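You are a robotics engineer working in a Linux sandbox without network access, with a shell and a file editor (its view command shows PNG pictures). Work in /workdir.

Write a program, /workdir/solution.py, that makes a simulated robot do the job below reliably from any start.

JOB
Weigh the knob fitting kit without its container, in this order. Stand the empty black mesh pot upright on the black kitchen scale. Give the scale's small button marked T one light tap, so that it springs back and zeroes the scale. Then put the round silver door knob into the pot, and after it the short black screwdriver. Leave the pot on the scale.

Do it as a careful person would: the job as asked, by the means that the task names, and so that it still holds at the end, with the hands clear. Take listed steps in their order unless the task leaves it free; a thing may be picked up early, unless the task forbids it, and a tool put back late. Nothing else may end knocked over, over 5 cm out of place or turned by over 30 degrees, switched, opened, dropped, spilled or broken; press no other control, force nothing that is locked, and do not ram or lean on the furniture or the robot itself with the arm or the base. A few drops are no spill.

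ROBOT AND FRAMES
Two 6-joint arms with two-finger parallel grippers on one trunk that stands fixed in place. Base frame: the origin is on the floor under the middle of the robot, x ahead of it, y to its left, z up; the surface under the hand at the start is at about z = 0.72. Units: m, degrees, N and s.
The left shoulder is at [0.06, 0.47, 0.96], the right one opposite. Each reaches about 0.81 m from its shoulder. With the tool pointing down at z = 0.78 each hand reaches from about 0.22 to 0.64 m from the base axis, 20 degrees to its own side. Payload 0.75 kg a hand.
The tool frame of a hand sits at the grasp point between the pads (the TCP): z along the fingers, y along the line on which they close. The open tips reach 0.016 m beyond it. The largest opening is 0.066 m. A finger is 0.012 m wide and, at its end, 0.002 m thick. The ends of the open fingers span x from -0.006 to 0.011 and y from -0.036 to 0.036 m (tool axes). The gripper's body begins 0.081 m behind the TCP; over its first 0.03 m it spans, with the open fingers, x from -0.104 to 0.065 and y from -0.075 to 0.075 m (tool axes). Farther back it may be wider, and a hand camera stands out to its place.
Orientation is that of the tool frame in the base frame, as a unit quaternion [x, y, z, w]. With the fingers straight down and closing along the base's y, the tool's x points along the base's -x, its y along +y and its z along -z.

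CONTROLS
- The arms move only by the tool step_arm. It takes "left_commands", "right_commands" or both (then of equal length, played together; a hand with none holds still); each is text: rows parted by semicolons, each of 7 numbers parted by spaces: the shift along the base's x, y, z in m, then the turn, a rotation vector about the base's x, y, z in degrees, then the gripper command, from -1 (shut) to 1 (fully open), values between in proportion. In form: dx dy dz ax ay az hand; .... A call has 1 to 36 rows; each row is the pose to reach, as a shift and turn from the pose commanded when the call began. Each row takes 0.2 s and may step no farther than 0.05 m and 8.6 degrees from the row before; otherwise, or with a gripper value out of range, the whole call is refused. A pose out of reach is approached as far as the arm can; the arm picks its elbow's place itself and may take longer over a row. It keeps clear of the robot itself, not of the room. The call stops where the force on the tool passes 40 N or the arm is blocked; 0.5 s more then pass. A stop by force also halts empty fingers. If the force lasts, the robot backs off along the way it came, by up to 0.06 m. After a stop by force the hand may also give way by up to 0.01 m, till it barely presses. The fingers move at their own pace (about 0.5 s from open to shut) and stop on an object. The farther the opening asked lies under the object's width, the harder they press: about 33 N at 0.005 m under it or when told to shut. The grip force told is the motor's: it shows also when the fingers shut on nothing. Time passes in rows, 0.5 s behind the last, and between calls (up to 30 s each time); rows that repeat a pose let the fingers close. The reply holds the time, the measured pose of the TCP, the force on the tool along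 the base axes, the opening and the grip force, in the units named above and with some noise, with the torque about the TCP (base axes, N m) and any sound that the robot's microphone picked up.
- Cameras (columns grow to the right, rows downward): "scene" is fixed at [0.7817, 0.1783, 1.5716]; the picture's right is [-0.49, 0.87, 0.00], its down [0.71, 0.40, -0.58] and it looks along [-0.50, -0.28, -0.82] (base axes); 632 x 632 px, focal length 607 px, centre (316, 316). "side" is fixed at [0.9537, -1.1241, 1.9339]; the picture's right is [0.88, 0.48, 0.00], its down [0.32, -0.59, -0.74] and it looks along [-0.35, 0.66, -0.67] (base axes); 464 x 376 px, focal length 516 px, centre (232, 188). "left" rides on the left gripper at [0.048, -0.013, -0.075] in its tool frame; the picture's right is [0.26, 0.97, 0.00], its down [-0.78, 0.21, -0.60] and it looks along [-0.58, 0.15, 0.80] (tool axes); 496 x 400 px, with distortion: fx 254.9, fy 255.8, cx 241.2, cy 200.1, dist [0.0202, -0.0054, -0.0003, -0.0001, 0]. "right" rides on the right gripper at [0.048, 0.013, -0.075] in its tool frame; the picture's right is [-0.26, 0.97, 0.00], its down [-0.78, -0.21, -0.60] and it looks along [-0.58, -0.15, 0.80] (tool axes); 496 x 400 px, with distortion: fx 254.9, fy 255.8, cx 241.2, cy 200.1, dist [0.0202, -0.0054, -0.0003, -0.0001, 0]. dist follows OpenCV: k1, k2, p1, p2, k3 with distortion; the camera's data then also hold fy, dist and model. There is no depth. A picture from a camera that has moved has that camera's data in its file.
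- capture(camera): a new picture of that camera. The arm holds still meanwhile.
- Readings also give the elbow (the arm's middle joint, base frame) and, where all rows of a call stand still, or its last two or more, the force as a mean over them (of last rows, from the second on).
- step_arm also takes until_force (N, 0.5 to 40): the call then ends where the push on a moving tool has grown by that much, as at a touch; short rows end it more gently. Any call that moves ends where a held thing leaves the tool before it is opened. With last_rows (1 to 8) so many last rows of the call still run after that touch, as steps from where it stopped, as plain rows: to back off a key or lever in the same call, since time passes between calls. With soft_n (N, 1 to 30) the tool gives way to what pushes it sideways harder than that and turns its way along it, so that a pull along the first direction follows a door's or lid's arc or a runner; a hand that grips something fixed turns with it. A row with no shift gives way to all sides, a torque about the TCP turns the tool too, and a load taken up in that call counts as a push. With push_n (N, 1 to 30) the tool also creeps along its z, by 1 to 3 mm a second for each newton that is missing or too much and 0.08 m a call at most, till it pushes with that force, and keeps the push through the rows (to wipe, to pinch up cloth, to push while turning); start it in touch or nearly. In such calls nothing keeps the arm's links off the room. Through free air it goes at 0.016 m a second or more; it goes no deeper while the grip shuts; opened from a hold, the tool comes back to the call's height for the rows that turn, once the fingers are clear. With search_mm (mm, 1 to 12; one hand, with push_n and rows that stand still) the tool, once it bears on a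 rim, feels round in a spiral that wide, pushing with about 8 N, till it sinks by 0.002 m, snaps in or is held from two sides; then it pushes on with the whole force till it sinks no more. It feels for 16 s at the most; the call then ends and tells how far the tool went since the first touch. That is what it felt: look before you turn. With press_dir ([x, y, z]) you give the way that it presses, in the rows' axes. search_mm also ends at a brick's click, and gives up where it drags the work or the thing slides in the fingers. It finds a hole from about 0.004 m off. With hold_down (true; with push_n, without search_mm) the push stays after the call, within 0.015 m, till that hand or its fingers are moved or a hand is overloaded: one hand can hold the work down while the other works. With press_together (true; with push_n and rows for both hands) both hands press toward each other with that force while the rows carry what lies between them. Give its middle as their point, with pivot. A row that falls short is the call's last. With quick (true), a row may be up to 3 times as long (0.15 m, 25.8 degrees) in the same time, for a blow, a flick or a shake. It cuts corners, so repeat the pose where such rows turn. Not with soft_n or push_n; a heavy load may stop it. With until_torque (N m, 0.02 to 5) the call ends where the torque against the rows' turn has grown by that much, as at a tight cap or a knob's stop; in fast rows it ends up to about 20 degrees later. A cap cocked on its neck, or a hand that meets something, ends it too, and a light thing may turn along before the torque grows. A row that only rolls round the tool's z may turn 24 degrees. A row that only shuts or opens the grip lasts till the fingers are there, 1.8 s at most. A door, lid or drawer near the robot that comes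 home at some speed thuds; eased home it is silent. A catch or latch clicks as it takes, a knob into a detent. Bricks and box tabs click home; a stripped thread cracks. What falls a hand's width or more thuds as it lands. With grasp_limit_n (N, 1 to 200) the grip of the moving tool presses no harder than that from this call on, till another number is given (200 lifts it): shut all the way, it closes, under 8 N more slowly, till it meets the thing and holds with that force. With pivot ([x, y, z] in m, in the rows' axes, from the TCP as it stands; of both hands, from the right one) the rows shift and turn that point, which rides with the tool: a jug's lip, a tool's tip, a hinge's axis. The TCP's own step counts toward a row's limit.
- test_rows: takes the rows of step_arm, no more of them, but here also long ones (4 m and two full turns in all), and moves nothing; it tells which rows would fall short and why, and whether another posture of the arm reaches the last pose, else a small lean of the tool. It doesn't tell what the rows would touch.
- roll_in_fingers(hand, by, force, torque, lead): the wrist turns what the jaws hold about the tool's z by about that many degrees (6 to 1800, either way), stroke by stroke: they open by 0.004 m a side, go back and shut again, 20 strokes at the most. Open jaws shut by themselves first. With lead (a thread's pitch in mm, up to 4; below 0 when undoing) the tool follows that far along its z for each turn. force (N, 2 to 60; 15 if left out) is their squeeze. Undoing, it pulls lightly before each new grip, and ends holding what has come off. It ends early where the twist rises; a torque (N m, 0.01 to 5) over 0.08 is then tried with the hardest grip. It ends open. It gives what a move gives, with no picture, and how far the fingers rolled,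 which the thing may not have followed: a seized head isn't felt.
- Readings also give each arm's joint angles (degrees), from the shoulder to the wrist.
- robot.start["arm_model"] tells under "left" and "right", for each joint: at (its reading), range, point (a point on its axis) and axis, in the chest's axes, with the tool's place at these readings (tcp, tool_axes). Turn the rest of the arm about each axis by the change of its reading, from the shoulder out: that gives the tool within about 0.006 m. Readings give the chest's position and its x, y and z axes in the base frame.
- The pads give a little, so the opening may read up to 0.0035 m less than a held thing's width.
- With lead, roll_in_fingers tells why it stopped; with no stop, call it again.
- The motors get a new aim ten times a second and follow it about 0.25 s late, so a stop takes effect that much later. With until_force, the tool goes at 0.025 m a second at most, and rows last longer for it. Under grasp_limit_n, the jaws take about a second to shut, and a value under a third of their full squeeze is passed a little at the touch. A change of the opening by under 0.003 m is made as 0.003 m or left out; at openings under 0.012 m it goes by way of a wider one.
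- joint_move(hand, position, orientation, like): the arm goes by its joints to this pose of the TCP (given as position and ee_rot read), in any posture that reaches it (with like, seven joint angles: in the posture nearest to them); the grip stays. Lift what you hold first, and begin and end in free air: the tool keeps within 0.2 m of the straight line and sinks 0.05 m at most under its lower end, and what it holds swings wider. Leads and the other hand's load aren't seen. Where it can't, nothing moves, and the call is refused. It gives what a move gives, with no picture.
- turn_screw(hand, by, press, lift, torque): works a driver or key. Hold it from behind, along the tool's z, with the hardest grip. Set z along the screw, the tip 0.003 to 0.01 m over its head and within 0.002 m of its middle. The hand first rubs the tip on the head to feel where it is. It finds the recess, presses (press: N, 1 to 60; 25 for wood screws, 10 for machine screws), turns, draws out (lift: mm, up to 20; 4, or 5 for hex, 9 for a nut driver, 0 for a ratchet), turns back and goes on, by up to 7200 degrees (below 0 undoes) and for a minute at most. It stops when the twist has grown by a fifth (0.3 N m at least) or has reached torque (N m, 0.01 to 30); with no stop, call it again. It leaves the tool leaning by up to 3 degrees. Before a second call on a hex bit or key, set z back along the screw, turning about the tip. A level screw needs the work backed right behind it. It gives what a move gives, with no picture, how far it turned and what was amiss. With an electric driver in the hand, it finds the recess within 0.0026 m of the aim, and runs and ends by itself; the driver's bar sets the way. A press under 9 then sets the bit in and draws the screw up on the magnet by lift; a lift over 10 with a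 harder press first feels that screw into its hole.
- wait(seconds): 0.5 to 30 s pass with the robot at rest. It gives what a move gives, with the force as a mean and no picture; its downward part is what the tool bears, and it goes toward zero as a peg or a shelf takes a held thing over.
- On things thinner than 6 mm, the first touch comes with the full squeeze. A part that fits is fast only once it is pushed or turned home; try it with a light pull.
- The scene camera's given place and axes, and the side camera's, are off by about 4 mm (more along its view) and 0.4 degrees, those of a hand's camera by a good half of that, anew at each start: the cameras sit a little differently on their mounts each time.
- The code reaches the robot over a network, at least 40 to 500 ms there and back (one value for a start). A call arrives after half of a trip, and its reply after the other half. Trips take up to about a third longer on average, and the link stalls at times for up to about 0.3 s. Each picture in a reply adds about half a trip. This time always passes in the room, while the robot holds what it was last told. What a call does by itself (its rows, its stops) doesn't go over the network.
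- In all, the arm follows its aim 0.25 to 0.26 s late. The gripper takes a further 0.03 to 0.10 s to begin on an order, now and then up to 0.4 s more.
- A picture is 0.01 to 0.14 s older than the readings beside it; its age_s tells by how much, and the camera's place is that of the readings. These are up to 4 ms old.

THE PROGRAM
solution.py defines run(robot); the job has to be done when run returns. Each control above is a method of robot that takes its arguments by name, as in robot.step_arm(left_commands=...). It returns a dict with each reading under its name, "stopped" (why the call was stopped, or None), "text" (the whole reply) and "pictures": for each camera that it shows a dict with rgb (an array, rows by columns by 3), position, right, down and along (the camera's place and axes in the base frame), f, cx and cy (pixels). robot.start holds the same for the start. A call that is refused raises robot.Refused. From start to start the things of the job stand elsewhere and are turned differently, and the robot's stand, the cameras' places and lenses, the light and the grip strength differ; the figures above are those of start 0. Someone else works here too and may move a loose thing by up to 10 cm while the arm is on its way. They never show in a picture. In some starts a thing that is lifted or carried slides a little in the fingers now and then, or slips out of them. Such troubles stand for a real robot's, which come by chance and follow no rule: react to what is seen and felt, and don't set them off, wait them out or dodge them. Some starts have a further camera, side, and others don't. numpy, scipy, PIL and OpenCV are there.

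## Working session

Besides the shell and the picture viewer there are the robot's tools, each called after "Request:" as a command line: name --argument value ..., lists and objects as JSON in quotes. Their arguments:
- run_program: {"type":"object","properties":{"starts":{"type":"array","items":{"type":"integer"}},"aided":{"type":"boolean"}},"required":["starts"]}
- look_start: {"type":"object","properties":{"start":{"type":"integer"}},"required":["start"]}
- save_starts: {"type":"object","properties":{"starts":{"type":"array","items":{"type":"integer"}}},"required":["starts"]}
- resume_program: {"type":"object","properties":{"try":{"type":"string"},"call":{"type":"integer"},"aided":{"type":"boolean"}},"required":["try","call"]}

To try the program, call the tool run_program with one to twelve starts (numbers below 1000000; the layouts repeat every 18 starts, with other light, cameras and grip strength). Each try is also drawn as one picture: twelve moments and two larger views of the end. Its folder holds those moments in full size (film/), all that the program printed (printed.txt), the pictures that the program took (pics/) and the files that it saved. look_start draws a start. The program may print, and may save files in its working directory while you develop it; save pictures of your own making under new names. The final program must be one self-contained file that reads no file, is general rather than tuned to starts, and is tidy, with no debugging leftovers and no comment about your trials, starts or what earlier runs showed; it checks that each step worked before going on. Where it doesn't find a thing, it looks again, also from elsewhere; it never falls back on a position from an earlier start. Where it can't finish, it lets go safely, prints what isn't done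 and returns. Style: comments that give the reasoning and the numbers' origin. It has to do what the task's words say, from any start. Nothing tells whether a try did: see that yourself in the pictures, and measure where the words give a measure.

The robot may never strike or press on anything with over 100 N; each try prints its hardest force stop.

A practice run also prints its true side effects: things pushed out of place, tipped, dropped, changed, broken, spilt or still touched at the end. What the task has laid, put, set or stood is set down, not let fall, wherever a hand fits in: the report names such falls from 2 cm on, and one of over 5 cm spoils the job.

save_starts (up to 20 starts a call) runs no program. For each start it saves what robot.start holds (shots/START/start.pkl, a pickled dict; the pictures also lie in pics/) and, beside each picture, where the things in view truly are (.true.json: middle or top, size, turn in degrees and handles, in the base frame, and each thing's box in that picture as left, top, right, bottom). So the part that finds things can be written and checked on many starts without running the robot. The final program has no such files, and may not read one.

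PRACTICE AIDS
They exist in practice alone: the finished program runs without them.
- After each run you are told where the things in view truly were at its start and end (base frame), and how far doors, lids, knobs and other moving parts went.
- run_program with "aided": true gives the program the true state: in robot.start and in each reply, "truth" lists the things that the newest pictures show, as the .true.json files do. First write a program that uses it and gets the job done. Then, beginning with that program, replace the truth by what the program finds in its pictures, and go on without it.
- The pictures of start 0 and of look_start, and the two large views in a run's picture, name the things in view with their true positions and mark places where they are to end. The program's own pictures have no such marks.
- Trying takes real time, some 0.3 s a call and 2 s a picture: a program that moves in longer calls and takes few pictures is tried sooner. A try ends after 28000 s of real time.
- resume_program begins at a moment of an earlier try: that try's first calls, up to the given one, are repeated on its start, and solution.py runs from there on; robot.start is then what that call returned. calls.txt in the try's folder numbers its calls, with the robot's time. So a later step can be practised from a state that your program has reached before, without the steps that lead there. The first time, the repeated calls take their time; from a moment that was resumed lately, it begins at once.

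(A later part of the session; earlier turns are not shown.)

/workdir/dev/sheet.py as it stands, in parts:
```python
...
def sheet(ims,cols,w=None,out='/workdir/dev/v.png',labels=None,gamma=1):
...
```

Request:
run_program --starts '[66,67,68,69,70,71,72,73,74,75,76,77]'

```text
start 66: the program ran to its end; ended at 255 s after 136 calls; force stops 0; side effects: none; picture: runs/038_start66/film.png
truly, at the start (base frame, m): pen pot middle [0.407, -0.256, 0.769], turned -66.0 degrees; kitchen scale pan top [0.468, -0.05, 0.738], turned -90.0 degrees; kitchen scale tare button middle [0.364, -0.105, 0.739], slid to -0.0 (shut 0.0, open 0.002); spare door knob middle [0.5, 0.08, 0.734], turned -125.0 degrees; stubby screwdriver middle [0.456, 0.175, 0.736], turned -42.0 degrees; kitchen scale middle [0.45, -0.05, 0.729], turned -90.0 degrees
truly, at the end (base frame, m): pen pot middle [0.453, -0.038, 0.787], turned -132.0 degrees; kitchen scale pan top [0.468, -0.05, 0.738], turned -90.0 degrees; kitchen scale tare button middle [0.364, -0.105, 0.739], slid to -0.0 (shut 0.0, open 0.002); spare door knob middle [0.441, -0.032, 0.756], turned -88.0 degrees; stubby screwdriver middle [0.457, -0.032, 0.781], turned 84.0 degrees; cordless screwdriver middle [0.661, 0.436, 0.741], turned 8.0 degrees; screwdriver battery middle [0.671, 0.36, 0.741], turned 8.0 degrees; kitchen scale middle [0.45, -0.05, 0.729], turned -90.0 degrees
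truly, parts that move: kitchen scale tare button slides from 0 (shut) to 2 (open) mm: -0 at the start, -0 to -0 on the way, -0 at the end; screwdriver bit holder turns from 0 (shut) to 360 (open) degrees: 0 at the start, 0 to 0 on the way, 0 at the end; screwdriver reverse button slides from 0 (shut) to 3 (open) mm: -0 at the start, -0 to -0 on the way, -0 at the end; screwdriver forward button slides from 0 (shut) to 3 (open) mm: -0 at the start, -0 to -0 on the way, -0 at the end

start 67: the program ran to its end; ended at 319 s after 184 calls; force stops 0; side effects: none; picture: runs/038_start67/film.png
truly, at the start (base frame, m): pen pot middle [0.45, -0.355, 0.769], turned -45.0 degrees; kitchen scale pan top [0.418, -0.1, 0.738], turned -90.0 degrees; kitchen scale tare button middle [0.314, -0.155, 0.739], slid to -0.0 (shut 0.0, open 0.002); spare door knob middle [0.488, 0.128, 0.734], turned -179.0 degrees; stubby screwdriver middle [0.392, 0.167, 0.736], turned 154.0 degrees; kitchen scale middle [0.4, -0.1, 0.729], turned -90.0 degrees; left door panel middle [0.696, -0.225, 0.78], turned 1.0 degrees; padded batten middle [0.7, -0.315, 0.743], turned -89.0 degrees; padded batten middle [0.7, 0.045, 0.743], turned -91.0 degrees
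truly, at the end (base frame, m): pen pot middle [0.409, -0.081, 0.787], turned -22.0 degrees; kitchen scale pan top [0.418, -0.1, 0.738], turned -90.0 degrees; kitchen scale tare button middle [0.314, -0.155, 0.739], slid to -0.0 (shut 0.0, open 0.002); spare door knob middle [0.415, -0.084, 0.756], turned 146.0 degrees; stubby screwdriver middle [0.409, -0.075, 0.782], turned 70.0 degrees; screwdriver reverse button middle [0.607, 0.409, 0.763], slid to -0.0 (shut 0.0, open 0.003); screwdriver forward button middle [0.604, 0.43, 0.763], slid to -0.0 (shut 0.0, open 0.003); cordless screwdriver middle [0.61, 0.386, 0.741], turned 8.0 degrees; screwdriver battery middle [0.621, 0.31, 0.741], turned 8.0 degrees; kitchen scale middle [0.4, -0.1, 0.729], turned -90.0 degrees; padded batten middle [0.7, -0.315, 0.743], turned -89.0 degrees; left door panel middle [0.696, -0.225, 0.78], turned 1.0 degrees; left door release clip middle [0.722, -0.615, 0.812], turned to -0.0 degrees (shut 0.0, open 16.0); sponge middle [0.4, 0.74, 0.736]
truly, parts that move: kitchen scale tare button slides from 0 (shut) to 2 (open) mm: -0 at the start, -0 to -0 on the way, -0 at the end; screwdriver reverse button slides from 0 (shut) to 3 (open) mm: -0 at the start, -0 to -0 on the way, -0 at the end; screwdriver forward button slides from 0 (shut) to 3 (open) mm: -0 at the start, -0 to -0 on the way, -0 at the end; left door release clip turns from 0 (shut) to 16 (open) degrees: -0 at the start, -0 to -0 on the way, -0 at the end; screwdriver bit holder turns from 0 (shut) to 360 (open) degrees: 0 at the start, 0 to 0 on the way, 0 at the end

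start 68: the program ran to its end; ended at 230 s after 136 calls; force stops 0; side effects: none; picture: runs/038_start68/film.png
truly, at the start (base frame, m): pen pot middle [0.448, -0.354, 0.769], turned -94.0 degrees; kitchen scale pan top [0.418, -0.05, 0.738], turned -90.0 degrees; kitchen scale tare button middle [0.314, -0.105, 0.739], slid to -0.0 (shut 0.0, open 0.002); spare door knob middle [0.388, 0.148, 0.734], turned 0.0 degrees; stubby screwdriver middle [0.376, 0.245, 0.736], turned 39.0 degrees; kitchen scale middle [0.4, -0.05, 0.729], turned -90.0 degrees
truly, at the end (base frame, m): pen pot middle [0.416, -0.051, 0.787], turned -87.0 degrees; kitchen scale pan top [0.418, -0.05, 0.738], turned -90.0 degrees; kitchen scale tare button middle [0.314, -0.105, 0.739], slid to -0.0 (shut 0.0, open 0.002); spare door knob middle [0.428, -0.067, 0.756], turned 35.0 degrees; stubby screwdriver middle [0.416, -0.055, 0.789], turned 88.0 degrees; cordless screwdriver middle [0.611, 0.436, 0.741], turned 8.0 degrees; screwdriver battery middle [0.621, 0.36, 0.741], turned 8.0 degrees; left door release clip middle [0.722, -0.565, 0.812], turned to -0.0 degrees (shut 0.0, open 16.0); padded batten middle [0.7, -0.265, 0.743], turned -89.0 degrees; kitchen scale middle [0.4, -0.05, 0.729], turned -90.0 degrees; left door panel middle [0.696, -0.175, 0.78], turned 1.0 degrees
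truly, parts that move: kitchen scale tare button slides from 0 (shut) to 2 (open) mm: -0 at the start, -0 to -0 on the way, -0 at the end; left door release clip turns from 0 (shut) to 16 (open) degrees: -0 at the start, -0 to -0 on the way, -0 at the end; screwdriver reverse button slides from 0 (shut) to 3 (open) mm: -0 at the start, -0 to -0 on the way, -0 at the end; screwdriver forward button slides from 0 (shut) to 3 (open) mm: -0 at the start, -0 to -0 on the way, -0 at the end; screwdriver bit holder turns from 0 (shut) to 360 (open) degrees: 0 at the start, 0 to 0 on the way, 0 at the end

start 69: the program ran to its end; ended at 276 s after 138 calls; force stops 0; side effects: none; picture: runs/038_start69/film.png
truly, at the start (base frame, m): pen pot middle [0.484, -0.364, 0.769], turned 82.0 degrees; kitchen scale pan top [0.468, -0.05, 0.738], turned -90.0 degrees; kitchen scale tare button middle [0.364, -0.105, 0.739], slid to -0.0 (shut 0.0, open 0.002); spare door knob middle [0.389, 0.254, 0.734], turned -69.0 degrees; stubby screwdriver middle [0.508, 0.213, 0.736], turned 131.0 degrees; kitchen scale middle [0.45, -0.05, 0.729], turned -90.0 degrees
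truly, at the end (base frame, m): pen pot middle [0.455, -0.035, 0.787], turned 68.0 degrees; kitchen scale pan top [0.468, -0.05, 0.738], turned -90.0 degrees; kitchen scale tare button middle [0.364, -0.105, 0.739], slid to -0.0 (shut 0.0, open 0.002); spare door knob middle [0.453, -0.035, 0.756], turned -10.0 degrees; stubby screwdriver middle [0.457, -0.029, 0.782], turned 82.0 degrees; cordless screwdriver middle [0.661, 0.436, 0.741], turned 8.0 degrees; screwdriver battery middle [0.671, 0.36, 0.741], turned 8.0 degrees; kitchen scale middle [0.45, -0.05, 0.729], turned -90.0 degrees
truly, parts that move: kitchen scale tare button slides from 0 (shut) to 2 (open) mm: -0 at the start, -0 to -0 on the way, -0 at the end; screwdriver reverse button slides from 0 (shut) to 3 (open) mm: -0 at the start, -0 to -0 on the way, -0 at the end; screwdriver forward button slides from 0 (shut) to 3 (open) mm: -0 at the start, -0 to -0 on the way, -0 at the end; left door release clip turns from 0 (shut) to 16 (open) degrees: -0 at the start, -0 to -0 on the way, -0 at the end; screwdriver bit holder turns from 0 (shut) to 360 (open) degrees: 0 at the start, 0 to 0 on the way, 0 at the end

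start 70: the program ran to its end; ended at 236 s after 136 calls; force stops 0; side effects: none; picture: runs/038_start70/film.png
truly, at the start (base frame, m): pen pot middle [0.559, -0.325, 0.769], turned 151.0 degrees; kitchen scale pan top [0.518, -0.05, 0.738], turned -90.0 degrees; kitchen scale tare button middle [0.414, -0.105, 0.739], slid to -0.0 (shut 0.0, open 0.002); spare door knob middle [0.511, 0.211, 0.734], turned 131.0 degrees; stubby screwdriver middle [0.583, 0.291, 0.736], turned 154.0 degrees; kitchen scale middle [0.5, -0.05, 0.729], turned -90.0 degrees
truly, at the end (base frame, m): pen pot middle [0.503, -0.028, 0.787], turned 148.0 degrees; kitchen scale pan top [0.518, -0.05, 0.738], turned -90.0 degrees; kitchen scale tare button middle [0.414, -0.105, 0.739], slid to -0.0 (shut 0.0, open 0.002); spare door knob middle [0.515, -0.04, 0.761], turned 177.0 degrees; stubby screwdriver middle [0.498, -0.023, 0.781], turned 103.0 degrees; screwdriver reverse button middle [0.707, 0.458, 0.763], slid to -0.0 (shut 0.0, open 0.003); cordless screwdriver middle [0.711, 0.436, 0.741], turned 8.0 degrees; screwdriver battery middle [0.721, 0.36, 0.741], turned 8.0 degrees
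truly, parts that move: kitchen scale tare button slides from 0 (shut) to 2 (open) mm: -0 at the start, -0 to -0 on the way, -0 at the end; screwdriver reverse button slides from 0 (shut) to 3 (open) mm: -0 at the start, -0 to -0 on the way, -0 at the end; screwdriver forward button slides from 0 (shut) to 3 (open) mm: -0 at the start, -0 to -0 on the way, -0 at the end; left door release clip turns from 0 (shut) to 16 (open) degrees: -0 at the start, -0 to -0 on the way, -0 at the end; screwdriver bit holder turns from 0 (shut) to 360 (open) degrees: 0 at the start, 0 to 0 on the way, 0 at the end

start 71: the program ran to its end; ended at 296 s after 166 calls; force stops 0; side effects: none; picture: runs/038_start71/film.png
truly, at the start (base frame, m): pen pot middle [0.373, -0.368, 0.769], turned -94.0 degrees; kitchen scale pan top [0.418, -0.05, 0.738], turned -90.0 degrees; kitchen scale tare button middle [0.314, -0.105, 0.739], slid to -0.0 (shut 0.0, open 0.002); spare door knob middle [0.384, 0.258, 0.734], turned -50.0 degrees; stubby screwdriver middle [0.375, 0.101, 0.736], turned -91.0 degrees; kitchen scale middle [0.4, -0.05, 0.729], turned -90.0 degrees; left door panel middle [0.696, -0.175, 0.78], turned 1.0 degrees; padded batten middle [0.7, -0.265, 0.743], turned -89.0 degrees
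truly, at the end (base frame, m): pen pot middle [0.422, -0.051, 0.787], turned -110.0 degrees; kitchen scale pan top [0.418, -0.05, 0.738], turned -90.0 degrees; kitchen scale tare button middle [0.314, -0.105, 0.739], slid to -0.0 (shut 0.0, open 0.002); spare door knob middle [0.424, -0.052, 0.756], turned -17.0 degrees; stubby screwdriver middle [0.417, -0.048, 0.782], turned 170.0 degrees; cordless screwdriver middle [0.611, 0.436, 0.741], turned 8.0 degrees; screwdriver battery middle [0.621, 0.36, 0.741], turned 8.0 degrees; screwdriver bit holder middle [0.597, 0.53, 0.741], turned to 0.0 degrees (shut 0.0, open 360.0); left door release clip middle [0.722, -0.565, 0.812], turned to -0.0 degrees (shut 0.0, open 16.0); padded batten middle [0.7, -0.265, 0.743], turned -89.0 degrees; kitchen scale middle [0.4, -0.05, 0.729], turned -90.0 degrees
truly, parts that move: kitchen scale tare button slides from 0 (shut) to 2 (open) mm: -0 at the start, -0 to -0 on the way, -0 at the end; screwdriver bit holder turns from 0 (shut) to 360 (open) degrees: 0 at the start, 0 to 0 on the way, 0 at the end; left door release clip turns from 0 (shut) to 16 (open) degrees: -0 at the start, -0 to -0 on the way, -0 at the end; screwdriver reverse button slides from 0 (shut) to 3 (open) mm: -0 at the start, -0 to -0 on the way, -0 at the end; screwdriver forward button slides from 0 (shut) to 3 (open) mm: -0 at the start, -0 to -0 on the way, -0 at the end

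start 72: the program ran to its end; ended at 242 s after 133 calls; force stops 0; side effects: none; picture: runs/038_start72/film.png
truly, at the start (base frame, m): pen pot middle [0.513, -0.312, 0.769], turned -76.0 degrees; kitchen scale pan top [0.468, -0.1, 0.738], turned -90.0 degrees; kitchen scale tare button middle [0.364, -0.155, 0.739], slid to -0.0 (shut 0.0, open 0.002); spare door knob middle [0.522, 0.129, 0.734], turned 124.0 degrees; stubby screwdriver middle [0.395, 0.149, 0.736], turned -160.0 degrees; kitchen scale middle [0.45, -0.1, 0.729], turned -90.0 degrees
truly, at the end (base frame, m): pen pot middle [0.456, -0.084, 0.787], turned -82.0 degrees; kitchen scale pan top [0.468, -0.1, 0.738], turned -90.0 degrees; kitchen scale tare button middle [0.364, -0.155, 0.739], slid to -0.0 (shut 0.0, open 0.002); spare door knob middle [0.471, -0.094, 0.756], turned 62.0 degrees; stubby screwdriver middle [0.458, -0.078, 0.781], turned 89.0 degrees; screwdriver reverse button middle [0.657, 0.409, 0.763], slid to -0.0 (shut 0.0, open 0.003); screwdriver forward button middle [0.654, 0.43, 0.763], slid to -0.0 (shut 0.0, open 0.003); cordless screwdriver middle [0.66, 0.386, 0.741], turned 8.0 degrees; screwdriver bit holder middle [0.647, 0.48, 0.741], turned to 0.0 degrees (shut 0.0, open 360.0); screwdriver battery middle [0.671, 0.31, 0.741], turned 8.0 degrees; kitchen scale middle [0.45, -0.1, 0.729], turned -90.0 degrees; sponge middle [0.45, 0.74, 0.736]
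truly, parts that move: kitchen scale tare button slides from 0 (shut) to 2 (open) mm: -0 at the start, -0 to -0 on the way, -0 at the end; screwdriver reverse button slides from 0 (shut) to 3 (open) mm: -0 at the start, -0 to -0 on the way, -0 at the end; screwdriver forward button slides from 0 (shut) to 3 (open) mm: -0 at the start, -0 to -0 on the way, -0 at the end; screwdriver bit holder turns from 0 (shut) to 360 (open) degrees: 0 at the start, 0 to 0 on the way, 0 at the end; left door release clip turns from 0 (shut) to 16 (open) degrees: -0 at the start, -0 to -0 on the way, -0 at the end

start 73: the program ran to its end; ended at 280 s after 137 calls; force stops 0; side effects: none; picture: runs/038_start73/film.png
truly, at the start (base frame, m): pen pot middle [0.447, -0.16, 0.769], turned 10.0 degrees; kitchen scale pan top [0.468, 0.0, 0.738], turned -90.0 degrees; kitchen scale tare button middle [0.364, -0.055, 0.739], slid to -0.0 (shut 0.0, open 0.002); spare door knob middle [0.358, 0.274, 0.734], turned -78.0 degrees; stubby screwdriver middle [0.496, 0.202, 0.736], turned 42.0 degrees; kitchen scale middle [0.45, 0.0, 0.729], turned -90.0 degrees
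truly, at the end (base frame, m): pen pot middle [0.471, 0.002, 0.787], turned -24.0 degrees; kitchen scale pan top [0.468, 0.0, 0.738], turned -90.0 degrees; kitchen scale tare button middle [0.364, -0.055, 0.739], slid to -0.0 (shut 0.0, open 0.002); spare door knob middle [0.484, -0.012, 0.756], turned -93.0 degrees; stubby screwdriver middle [0.465, 0.003, 0.781], turned -174.0 degrees; screwdriver reverse button middle [0.657, 0.509, 0.763], slid to -0.0 (shut 0.0, open 0.003); screwdriver battery middle [0.671, 0.41, 0.741], turned 8.0 degrees; screwdriver forward button middle [0.654, 0.53, 0.763], slid to -0.0 (shut 0.0, open 0.003); cordless screwdriver middle [0.66, 0.486, 0.741], turned 8.0 degrees; screwdriver bit holder middle [0.647, 0.58, 0.741], turned to 0.0 degrees (shut 0.0, open 360.0); left door release clip middle [0.772, -0.515, 0.812], turned to -0.0 degrees (shut 0.0, open 16.0)
truly, parts that move: kitchen scale tare button slides from 0 (shut) to 2 (open) mm: -0 at the start, -0 to -0 on the way, -0 at the end; screwdriver reverse button slides from 0 (shut) to 3 (open) mm: -0 at the start, -0 to -0 on the way, -0 at the end; screwdriver forward button slides from 0 (shut) to 3 (open) mm: -0 at the start, -0 to -0 on the way, -0 at the end; screwdriver bit holder turns from 0 (shut) to 360 (open) degrees: 0 at the start, 0 to 0 on the way, 0 at the end; left door release clip turns from 0 (shut) to 16 (open) degrees: -0 at the start, -0 to -0 on the way, -0 at the end

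start 74: the program ran to its end; ended at 254 s after 135 calls; force stops 0; side effects: none; picture: runs/038_start74/film.png
truly, at the start (base frame, m): pen pot middle [0.391, -0.299, 0.769], turned -30.0 degrees; kitchen scale pan top [0.468, -0.1, 0.738], turned -90.0 degrees; kitchen scale tare button middle [0.364, -0.155, 0.739], slid to -0.0 (shut 0.0, open 0.002); spare door knob middle [0.396, 0.099, 0.734], turned -78.0 degrees; stubby screwdriver middle [0.498, 0.168, 0.736], turned -100.0 degrees; kitchen scale middle [0.45, -0.1, 0.729], turned -90.0 degrees
truly, at the end (base frame, m): pen pot middle [0.457, -0.084, 0.787], turned -45.0 degrees; kitchen scale pan top [0.468, -0.1, 0.738], turned -90.0 degrees; kitchen scale tare button middle [0.364, -0.155, 0.739], slid to -0.0 (shut 0.0, open 0.002); spare door knob middle [0.465, -0.094, 0.756], turned -37.0 degrees; stubby screwdriver middle [0.461, -0.084, 0.789], turned 160.0 degrees; cordless screwdriver middle [0.66, 0.386, 0.741], turned 8.0 degrees; screwdriver battery middle [0.671, 0.31, 0.741], turned 8.0 degrees; kitchen scale middle [0.45, -0.1, 0.729], turned -90.0 degrees; sponge middle [0.45, 0.74, 0.736]
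truly, parts that move: kitchen scale tare button slides from 0 (shut) to 2 (open) mm: -0 at the start, -0 to -0 on the way, -0 at the end; screwdriver bit holder turns from 0 (shut) to 360 (open) degrees: 0 at the start, 0 to 0 on the way, 0 at the end; screwdriver reverse button slides from 0 (shut) to 3 (open) mm: -0 at the start, -0 to -0 on the way, -0 at the end; screwdriver forward button slides from 0 (shut) to 3 (open) mm: -0 at the start, -0 to -0 on the way, -0 at the end

start 75: the program ran to its end; ended at 240 s after 139 calls; force stops 0; side effects: none; picture: runs/038_start75/film.png
truly, at the start (base frame, m): pen pot middle [0.445, -0.189, 0.769], turned -102.0 degrees; kitchen scale pan top [0.468, 0.0, 0.738], turned -90.0 degrees; kitchen scale tare button middle [0.364, -0.055, 0.739], slid to -0.0 (shut 0.0, open 0.002); spare door knob middle [0.361, 0.203, 0.734], turned 148.0 degrees; stubby screwdriver middle [0.416, 0.304, 0.736], turned -123.0 degrees; kitchen scale middle [0.45, 0.0, 0.729], turned -90.0 degrees; screwdriver battery middle [0.671, 0.41, 0.741], turned 8.0 degrees
truly, at the end (base frame, m): pen pot middle [0.472, -0.003, 0.787], turned -147.0 degrees; kitchen scale pan top [0.468, 0.0, 0.738], turned -90.0 degrees; kitchen scale tare button middle [0.364, -0.055, 0.739], slid to -0.0 (shut 0.0, open 0.002); spare door knob middle [0.483, -0.018, 0.756], turned 170.0 degrees; stubby screwdriver middle [0.466, -0.001, 0.781], turned 174.0 degrees; screwdriver battery middle [0.671, 0.41, 0.741], turned 8.0 degrees; cordless screwdriver middle [0.66, 0.486, 0.741], turned 8.0 degrees; left door release clip middle [0.772, -0.515, 0.812], turned to -0.0 degrees (shut 0.0, open 16.0)
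truly, parts that move: kitchen scale tare button slides from 0 (shut) to 2 (open) mm: -0 at the start, -0 to -0 on the way, -0 at the end; screwdriver forward button slides from 0 (shut) to 3 (open) mm: -0 at the start, -0 to -0 on the way, -0 at the end; left door release clip turns from 0 (shut) to 16 (open) degrees: -0 at the start, -0 to -0 on the way, -0 at the end; screwdriver reverse button slides from 0 (shut) to 3 (open) mm: -0 at the start, -0 to -0 on the way, -0 at the end; screwdriver bit holder turns from 0 (shut) to 360 (open) degrees: 0 at the start, 0 to 0 on the way, 0 at the end

start 76: the program ran to its end; ended at 245 s after 132 calls; force stops 0; side effects: none; picture: runs/038_start76/film.png
truly, at the start (base frame, m): pen pot middle [0.549, -0.177, 0.769], turned -118.0 degrees; kitchen scale pan top [0.518, 0.0, 0.738], turned -90.0 degrees; kitchen scale tare button middle [0.414, -0.055, 0.739], slid to -0.0 (shut 0.0, open 0.002); spare door knob middle [0.496, 0.216, 0.734], turned 30.0 degrees; stubby screwdriver middle [0.572, 0.288, 0.736], turned -178.0 degrees; kitchen scale middle [0.5, 0.0, 0.729], turned -90.0 degrees
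truly, at the end (base frame, m): pen pot middle [0.504, 0.015, 0.787], turned -145.0 degrees; kitchen scale pan top [0.518, 0.0, 0.738], turned -90.0 degrees; kitchen scale tare button middle [0.414, -0.055, 0.739], slid to -0.0 (shut 0.0, open 0.002); spare door knob middle [0.5, 0.031, 0.756], turned 57.0 degrees; stubby screwdriver middle [0.498, 0.016, 0.781], turned 164.0 degrees; screwdriver reverse button middle [0.707, 0.509, 0.763], slid to -0.0 (shut 0.0, open 0.003); screwdriver battery middle [0.721, 0.41, 0.741], turned 8.0 degrees; cordless screwdriver middle [0.71, 0.486, 0.741], turned 8.0 degrees; screwdriver bit holder middle [0.697, 0.58, 0.741], turned to 0.0 degrees (shut 0.0, open 360.0)
truly, parts that move: kitchen scale tare button slides from 0 (shut) to 2 (open) mm: -0 at the start, -0 to -0 on the way, -0 at the end; screwdriver reverse button slides from 0 (shut) to 3 (open) mm: -0 at the start, -0 to -0 on the way, -0 at the end; screwdriver bit holder turns from 0 (shut) to 360 (open) degrees: 0 at the start, 0 to 0 on the way, 0 at the end; screwdriver forward button slides from 0 (shut) to 3 (open) mm: -0 at the start, -0 to -0 on the way, -0 at the end

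start 77: the program ran to its end; ended at 352 s after 183 calls; force stops 0; side effects: none; picture: runs/038_start77/film.png
truly, at the start (base frame, m): pen pot middle [0.564, -0.327, 0.769], turned 130.0 degrees; kitchen scale pan top [0.518, -0.05, 0.738], turned -90.0 degrees; kitchen scale tare button middle [0.414, -0.105, 0.739], slid to -0.0 (shut 0.0, open 0.002); spare door knob middle [0.517, 0.239, 0.734], turned 33.0 degrees; stubby screwdriver middle [0.571, 0.125, 0.736], turned 72.0 degrees; kitchen scale middle [0.5, -0.05, 0.729], turned -90.0 degrees
truly, at the end (base frame, m): pen pot middle [0.505, -0.032, 0.787], turned 133.0 degrees; kitchen scale pan top [0.518, -0.05, 0.738], turned -90.0 degrees; kitchen scale tare button middle [0.414, -0.105, 0.739], slid to -0.0 (shut 0.0, open 0.002); spare door knob middle [0.512, -0.034, 0.756], turned -36.0 degrees; stubby screwdriver middle [0.5, -0.031, 0.782], turned 155.0 degrees; cordless screwdriver middle [0.71, 0.436, 0.741], turned 8.0 degrees; screwdriver battery middle [0.721, 0.36, 0.741], turned 8.0 degrees
truly, parts that move: kitchen scale tare button slides from 0 (shut) to 2 (open) mm: -0 at the start, -0 to -0 on the way, -0 at the end; screwdriver reverse button slides from 0 (shut) to 3 (open) mm: -0 at the start, -0 to -0 on the way, -0 at the end; left door release clip turns from 0 (shut) to 16 (open) degrees: -0 at the start, -0 to -0 on the way, -0 at the end; screwdriver forward button slides from 0 (shut) to 3 (open) mm: -0 at the start, -0 to -0 on the way, -0 at the end; screwdriver bit holder turns from 0 (shut) to 360 (open) degrees: 0 at the start, 0 to 0 on the way, 0 at the end
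```

```bash
cd /workdir; cat runs/038_*/printed.txt | head; for k in 67 71 77; do echo $k: $(ls runs/038_start$k/pics/*.png | sed 's/.*\///; s/.png//; s/_\(.\).*/\1/' | tr '\n' ' '); done; cat dev/sheet.py; python3 - <<'EOF'
import sys,glob; sys.path.insert(0,'/workdir/dev')
from sheet import sheet
from PIL import Image; import numpy as np
ims=[];lab=[]
for d in sorted(glob.glob('runs/038_*')):
    p=sorted(glob.glob(d+'/pics/*_left.png'))[-1]; ims.append(np.array(Image.open(p).convert('RGB'))[0:220,60:340]); lab.append(d[-2:]+' '+p.split('/')[-1][:3])
sheet(ims,4,280,labels=lab,gamma=.8)
EOF
```

```text
67: 000l 000r 000s 000s 010s 011s 012l 013r 016l 019l 021l 024r 029r 031r 034s 035s 036l 037r 040r 042r 054l 065r 077l 087l 089s 090s 091l 092r 094r 097r 108l 120l 133l 141l 144s 145s 146l 147r 149l 151l 164r 172r 176l 179s 180s 181l 182r 184l 186l 201r 210r 215l
71: 000l 000r 000s 000s 010s 011s 012l 013r 016l 019l 021l 024r 029r 031r 034s 035s 036l 037r 040r 042r 045r 047r 050r 062l 072r 084l 097l 099s 100s 101l 102r 105l 107l 121l 124s 125s 126l 127r 130l 132l 144r 153r 157l 160s 161s 162l 163r 165l 168l 181r 190r 195l
77: 000l 000r 000s 000s 010s 011s 012l 013r 016l 019l 021l 024r 029r 031r 034s 035s 036l 037r 040r 042r 056l 067r 078l 086l 089s 090s 091l 092r 094r 097r 108l 120l 134l 142l 144s 145s 146l 147r 149l 152l 164r 172r 177l 179s 180s 181l 182r 184l 187l 199r 208r 214l
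import numpy as np,cv2
def sheet(ims,cols,w=None,out='/workdir/dev/v.png',labels=None,gamma=1):
    ims=[np.ascontiguousarray(i[:,:,::-1]) for i in ims]
    w=w or ims[0].shape[1]; h=int(round(ims[0].shape[0]*w/ims[0].shape[1]))
    ims=[cv2.resize(i,(w,h),interpolation=cv2.INTER_AREA if i.shape[1]>w else cv2.INTER_CUBIC) for i in ims]
    if gamma!=1: ims=[(255*(i/255.)**gamma).astype(np.uint8) for i in ims]
    for k,i in enumerate(ims): cv2.putText(i,str(labels[k] if labels else k),(4,16),0,.5,(0,0,255),1)
    while len(ims)%cols: ims.append(np.zeros_like(ims[0]))
    cv2.imwrite(out,np.vstack([np.hstack(ims[k:k+cols]) for k in range(0,len(ims),cols)]))
```

View /workdir/dev/v.png

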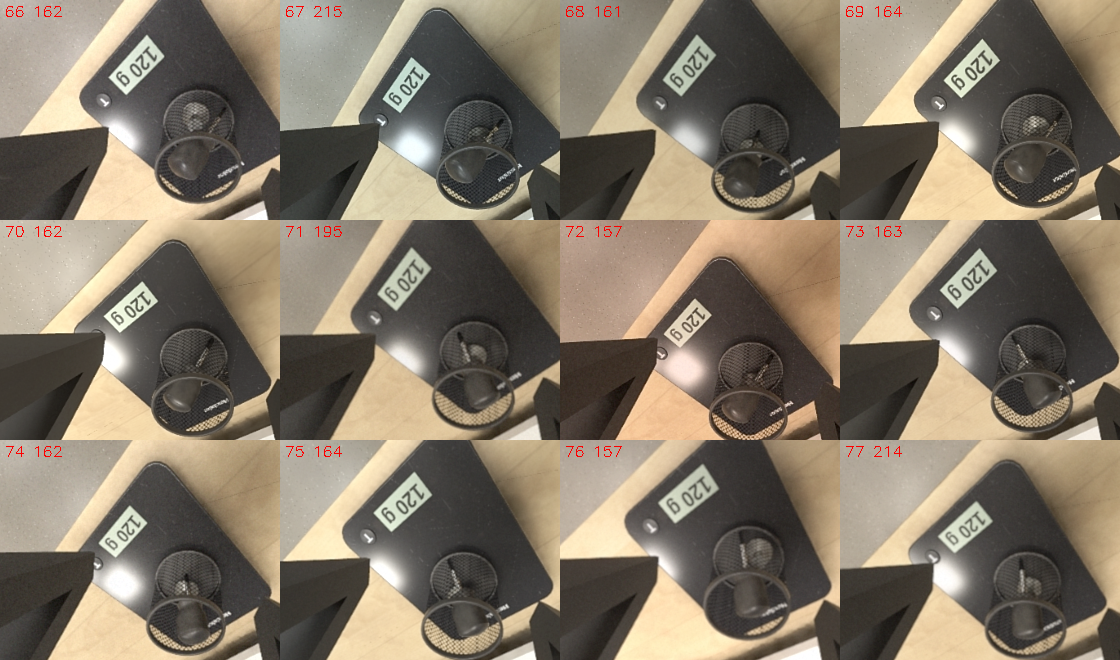

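```bash
cd /workdir && python3 - <<'EOF'
import sys,glob; sys.path.insert(0,'/workdir/dev')
from sheet import sheet
from PIL import Image; import numpy as np
ims=[];lab=[]
for k,ns in((67,('065','087','141')),(77,('067','086','142')),(71,('040','042','047')),(71,('105','107','132'))):
    for n in ns:
        p=glob.glob(f'runs/038_start{k}/pics/{n}_*.png')[0]; ims.append(np.array(Image.open(p).convert('RGB'))[:300]); lab.append(f'{k} {n}')
sheet(ims,3,340,labels=lab,gamma=.8)
EOF
sed -n '84,108p' runs/038_start71/calls.txt | awk '{printf "%s %s %s; ",$1,$2,$4}'
```

```text
84 158.5 step_arm; 85 158.7 capture; 86 163.9 step_arm; 87 164.1 capture; 88 165.2 step_arm; 89 166.1 step_arm; 90 167.0 step_arm; 91 167.8 step_arm; 92 168.7 step_arm; 93 169.6 step_arm; 94 170.8 step_arm; 95 172.7 step_arm; 96 175.8 step_arm; 97 176.6 joint_move; 98 180.5 step_arm; 99 180.7 capture; 100 187.4 step_arm; 101 187.6 capture; 102 187.8 capture; 103 188.1 capture; 104 188.3 capture; 105 197.5 step_arm; 106 197.7 capture; 107 203.6 step_arm; 108 203.8 capture; 
```

View /workdir/dev/v.png

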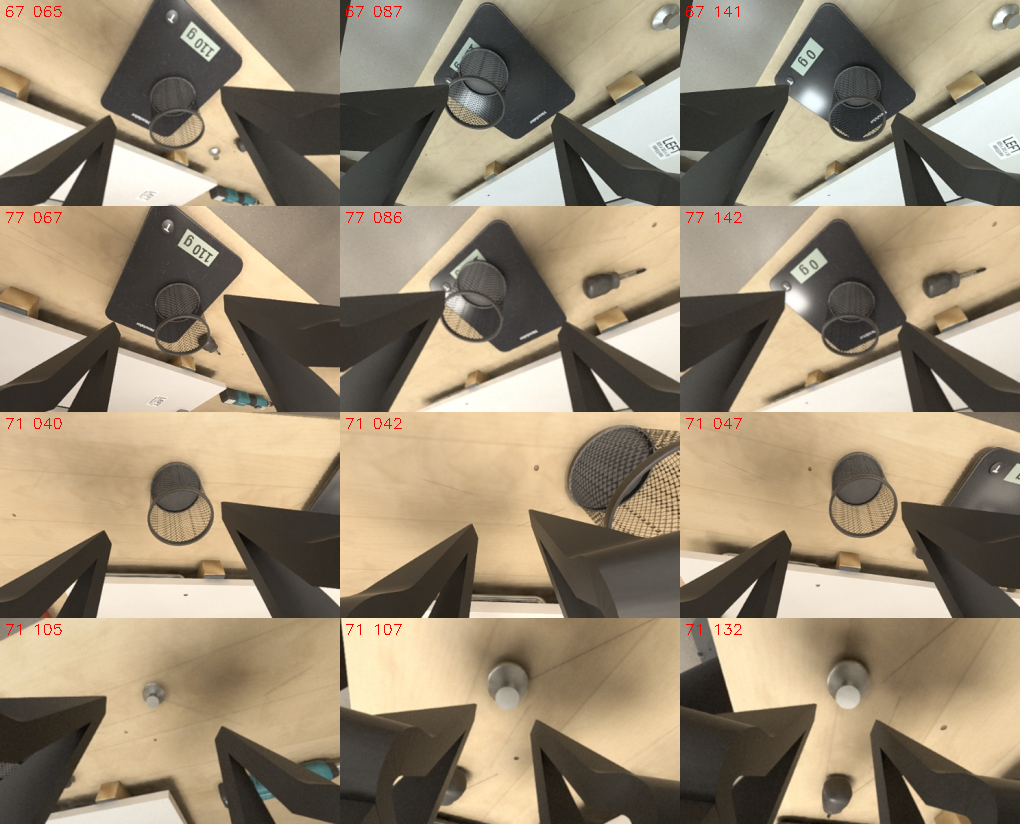

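```bash
cd /workdir; cmp solution.py old/final1.py && echo same
```

```text
same
```

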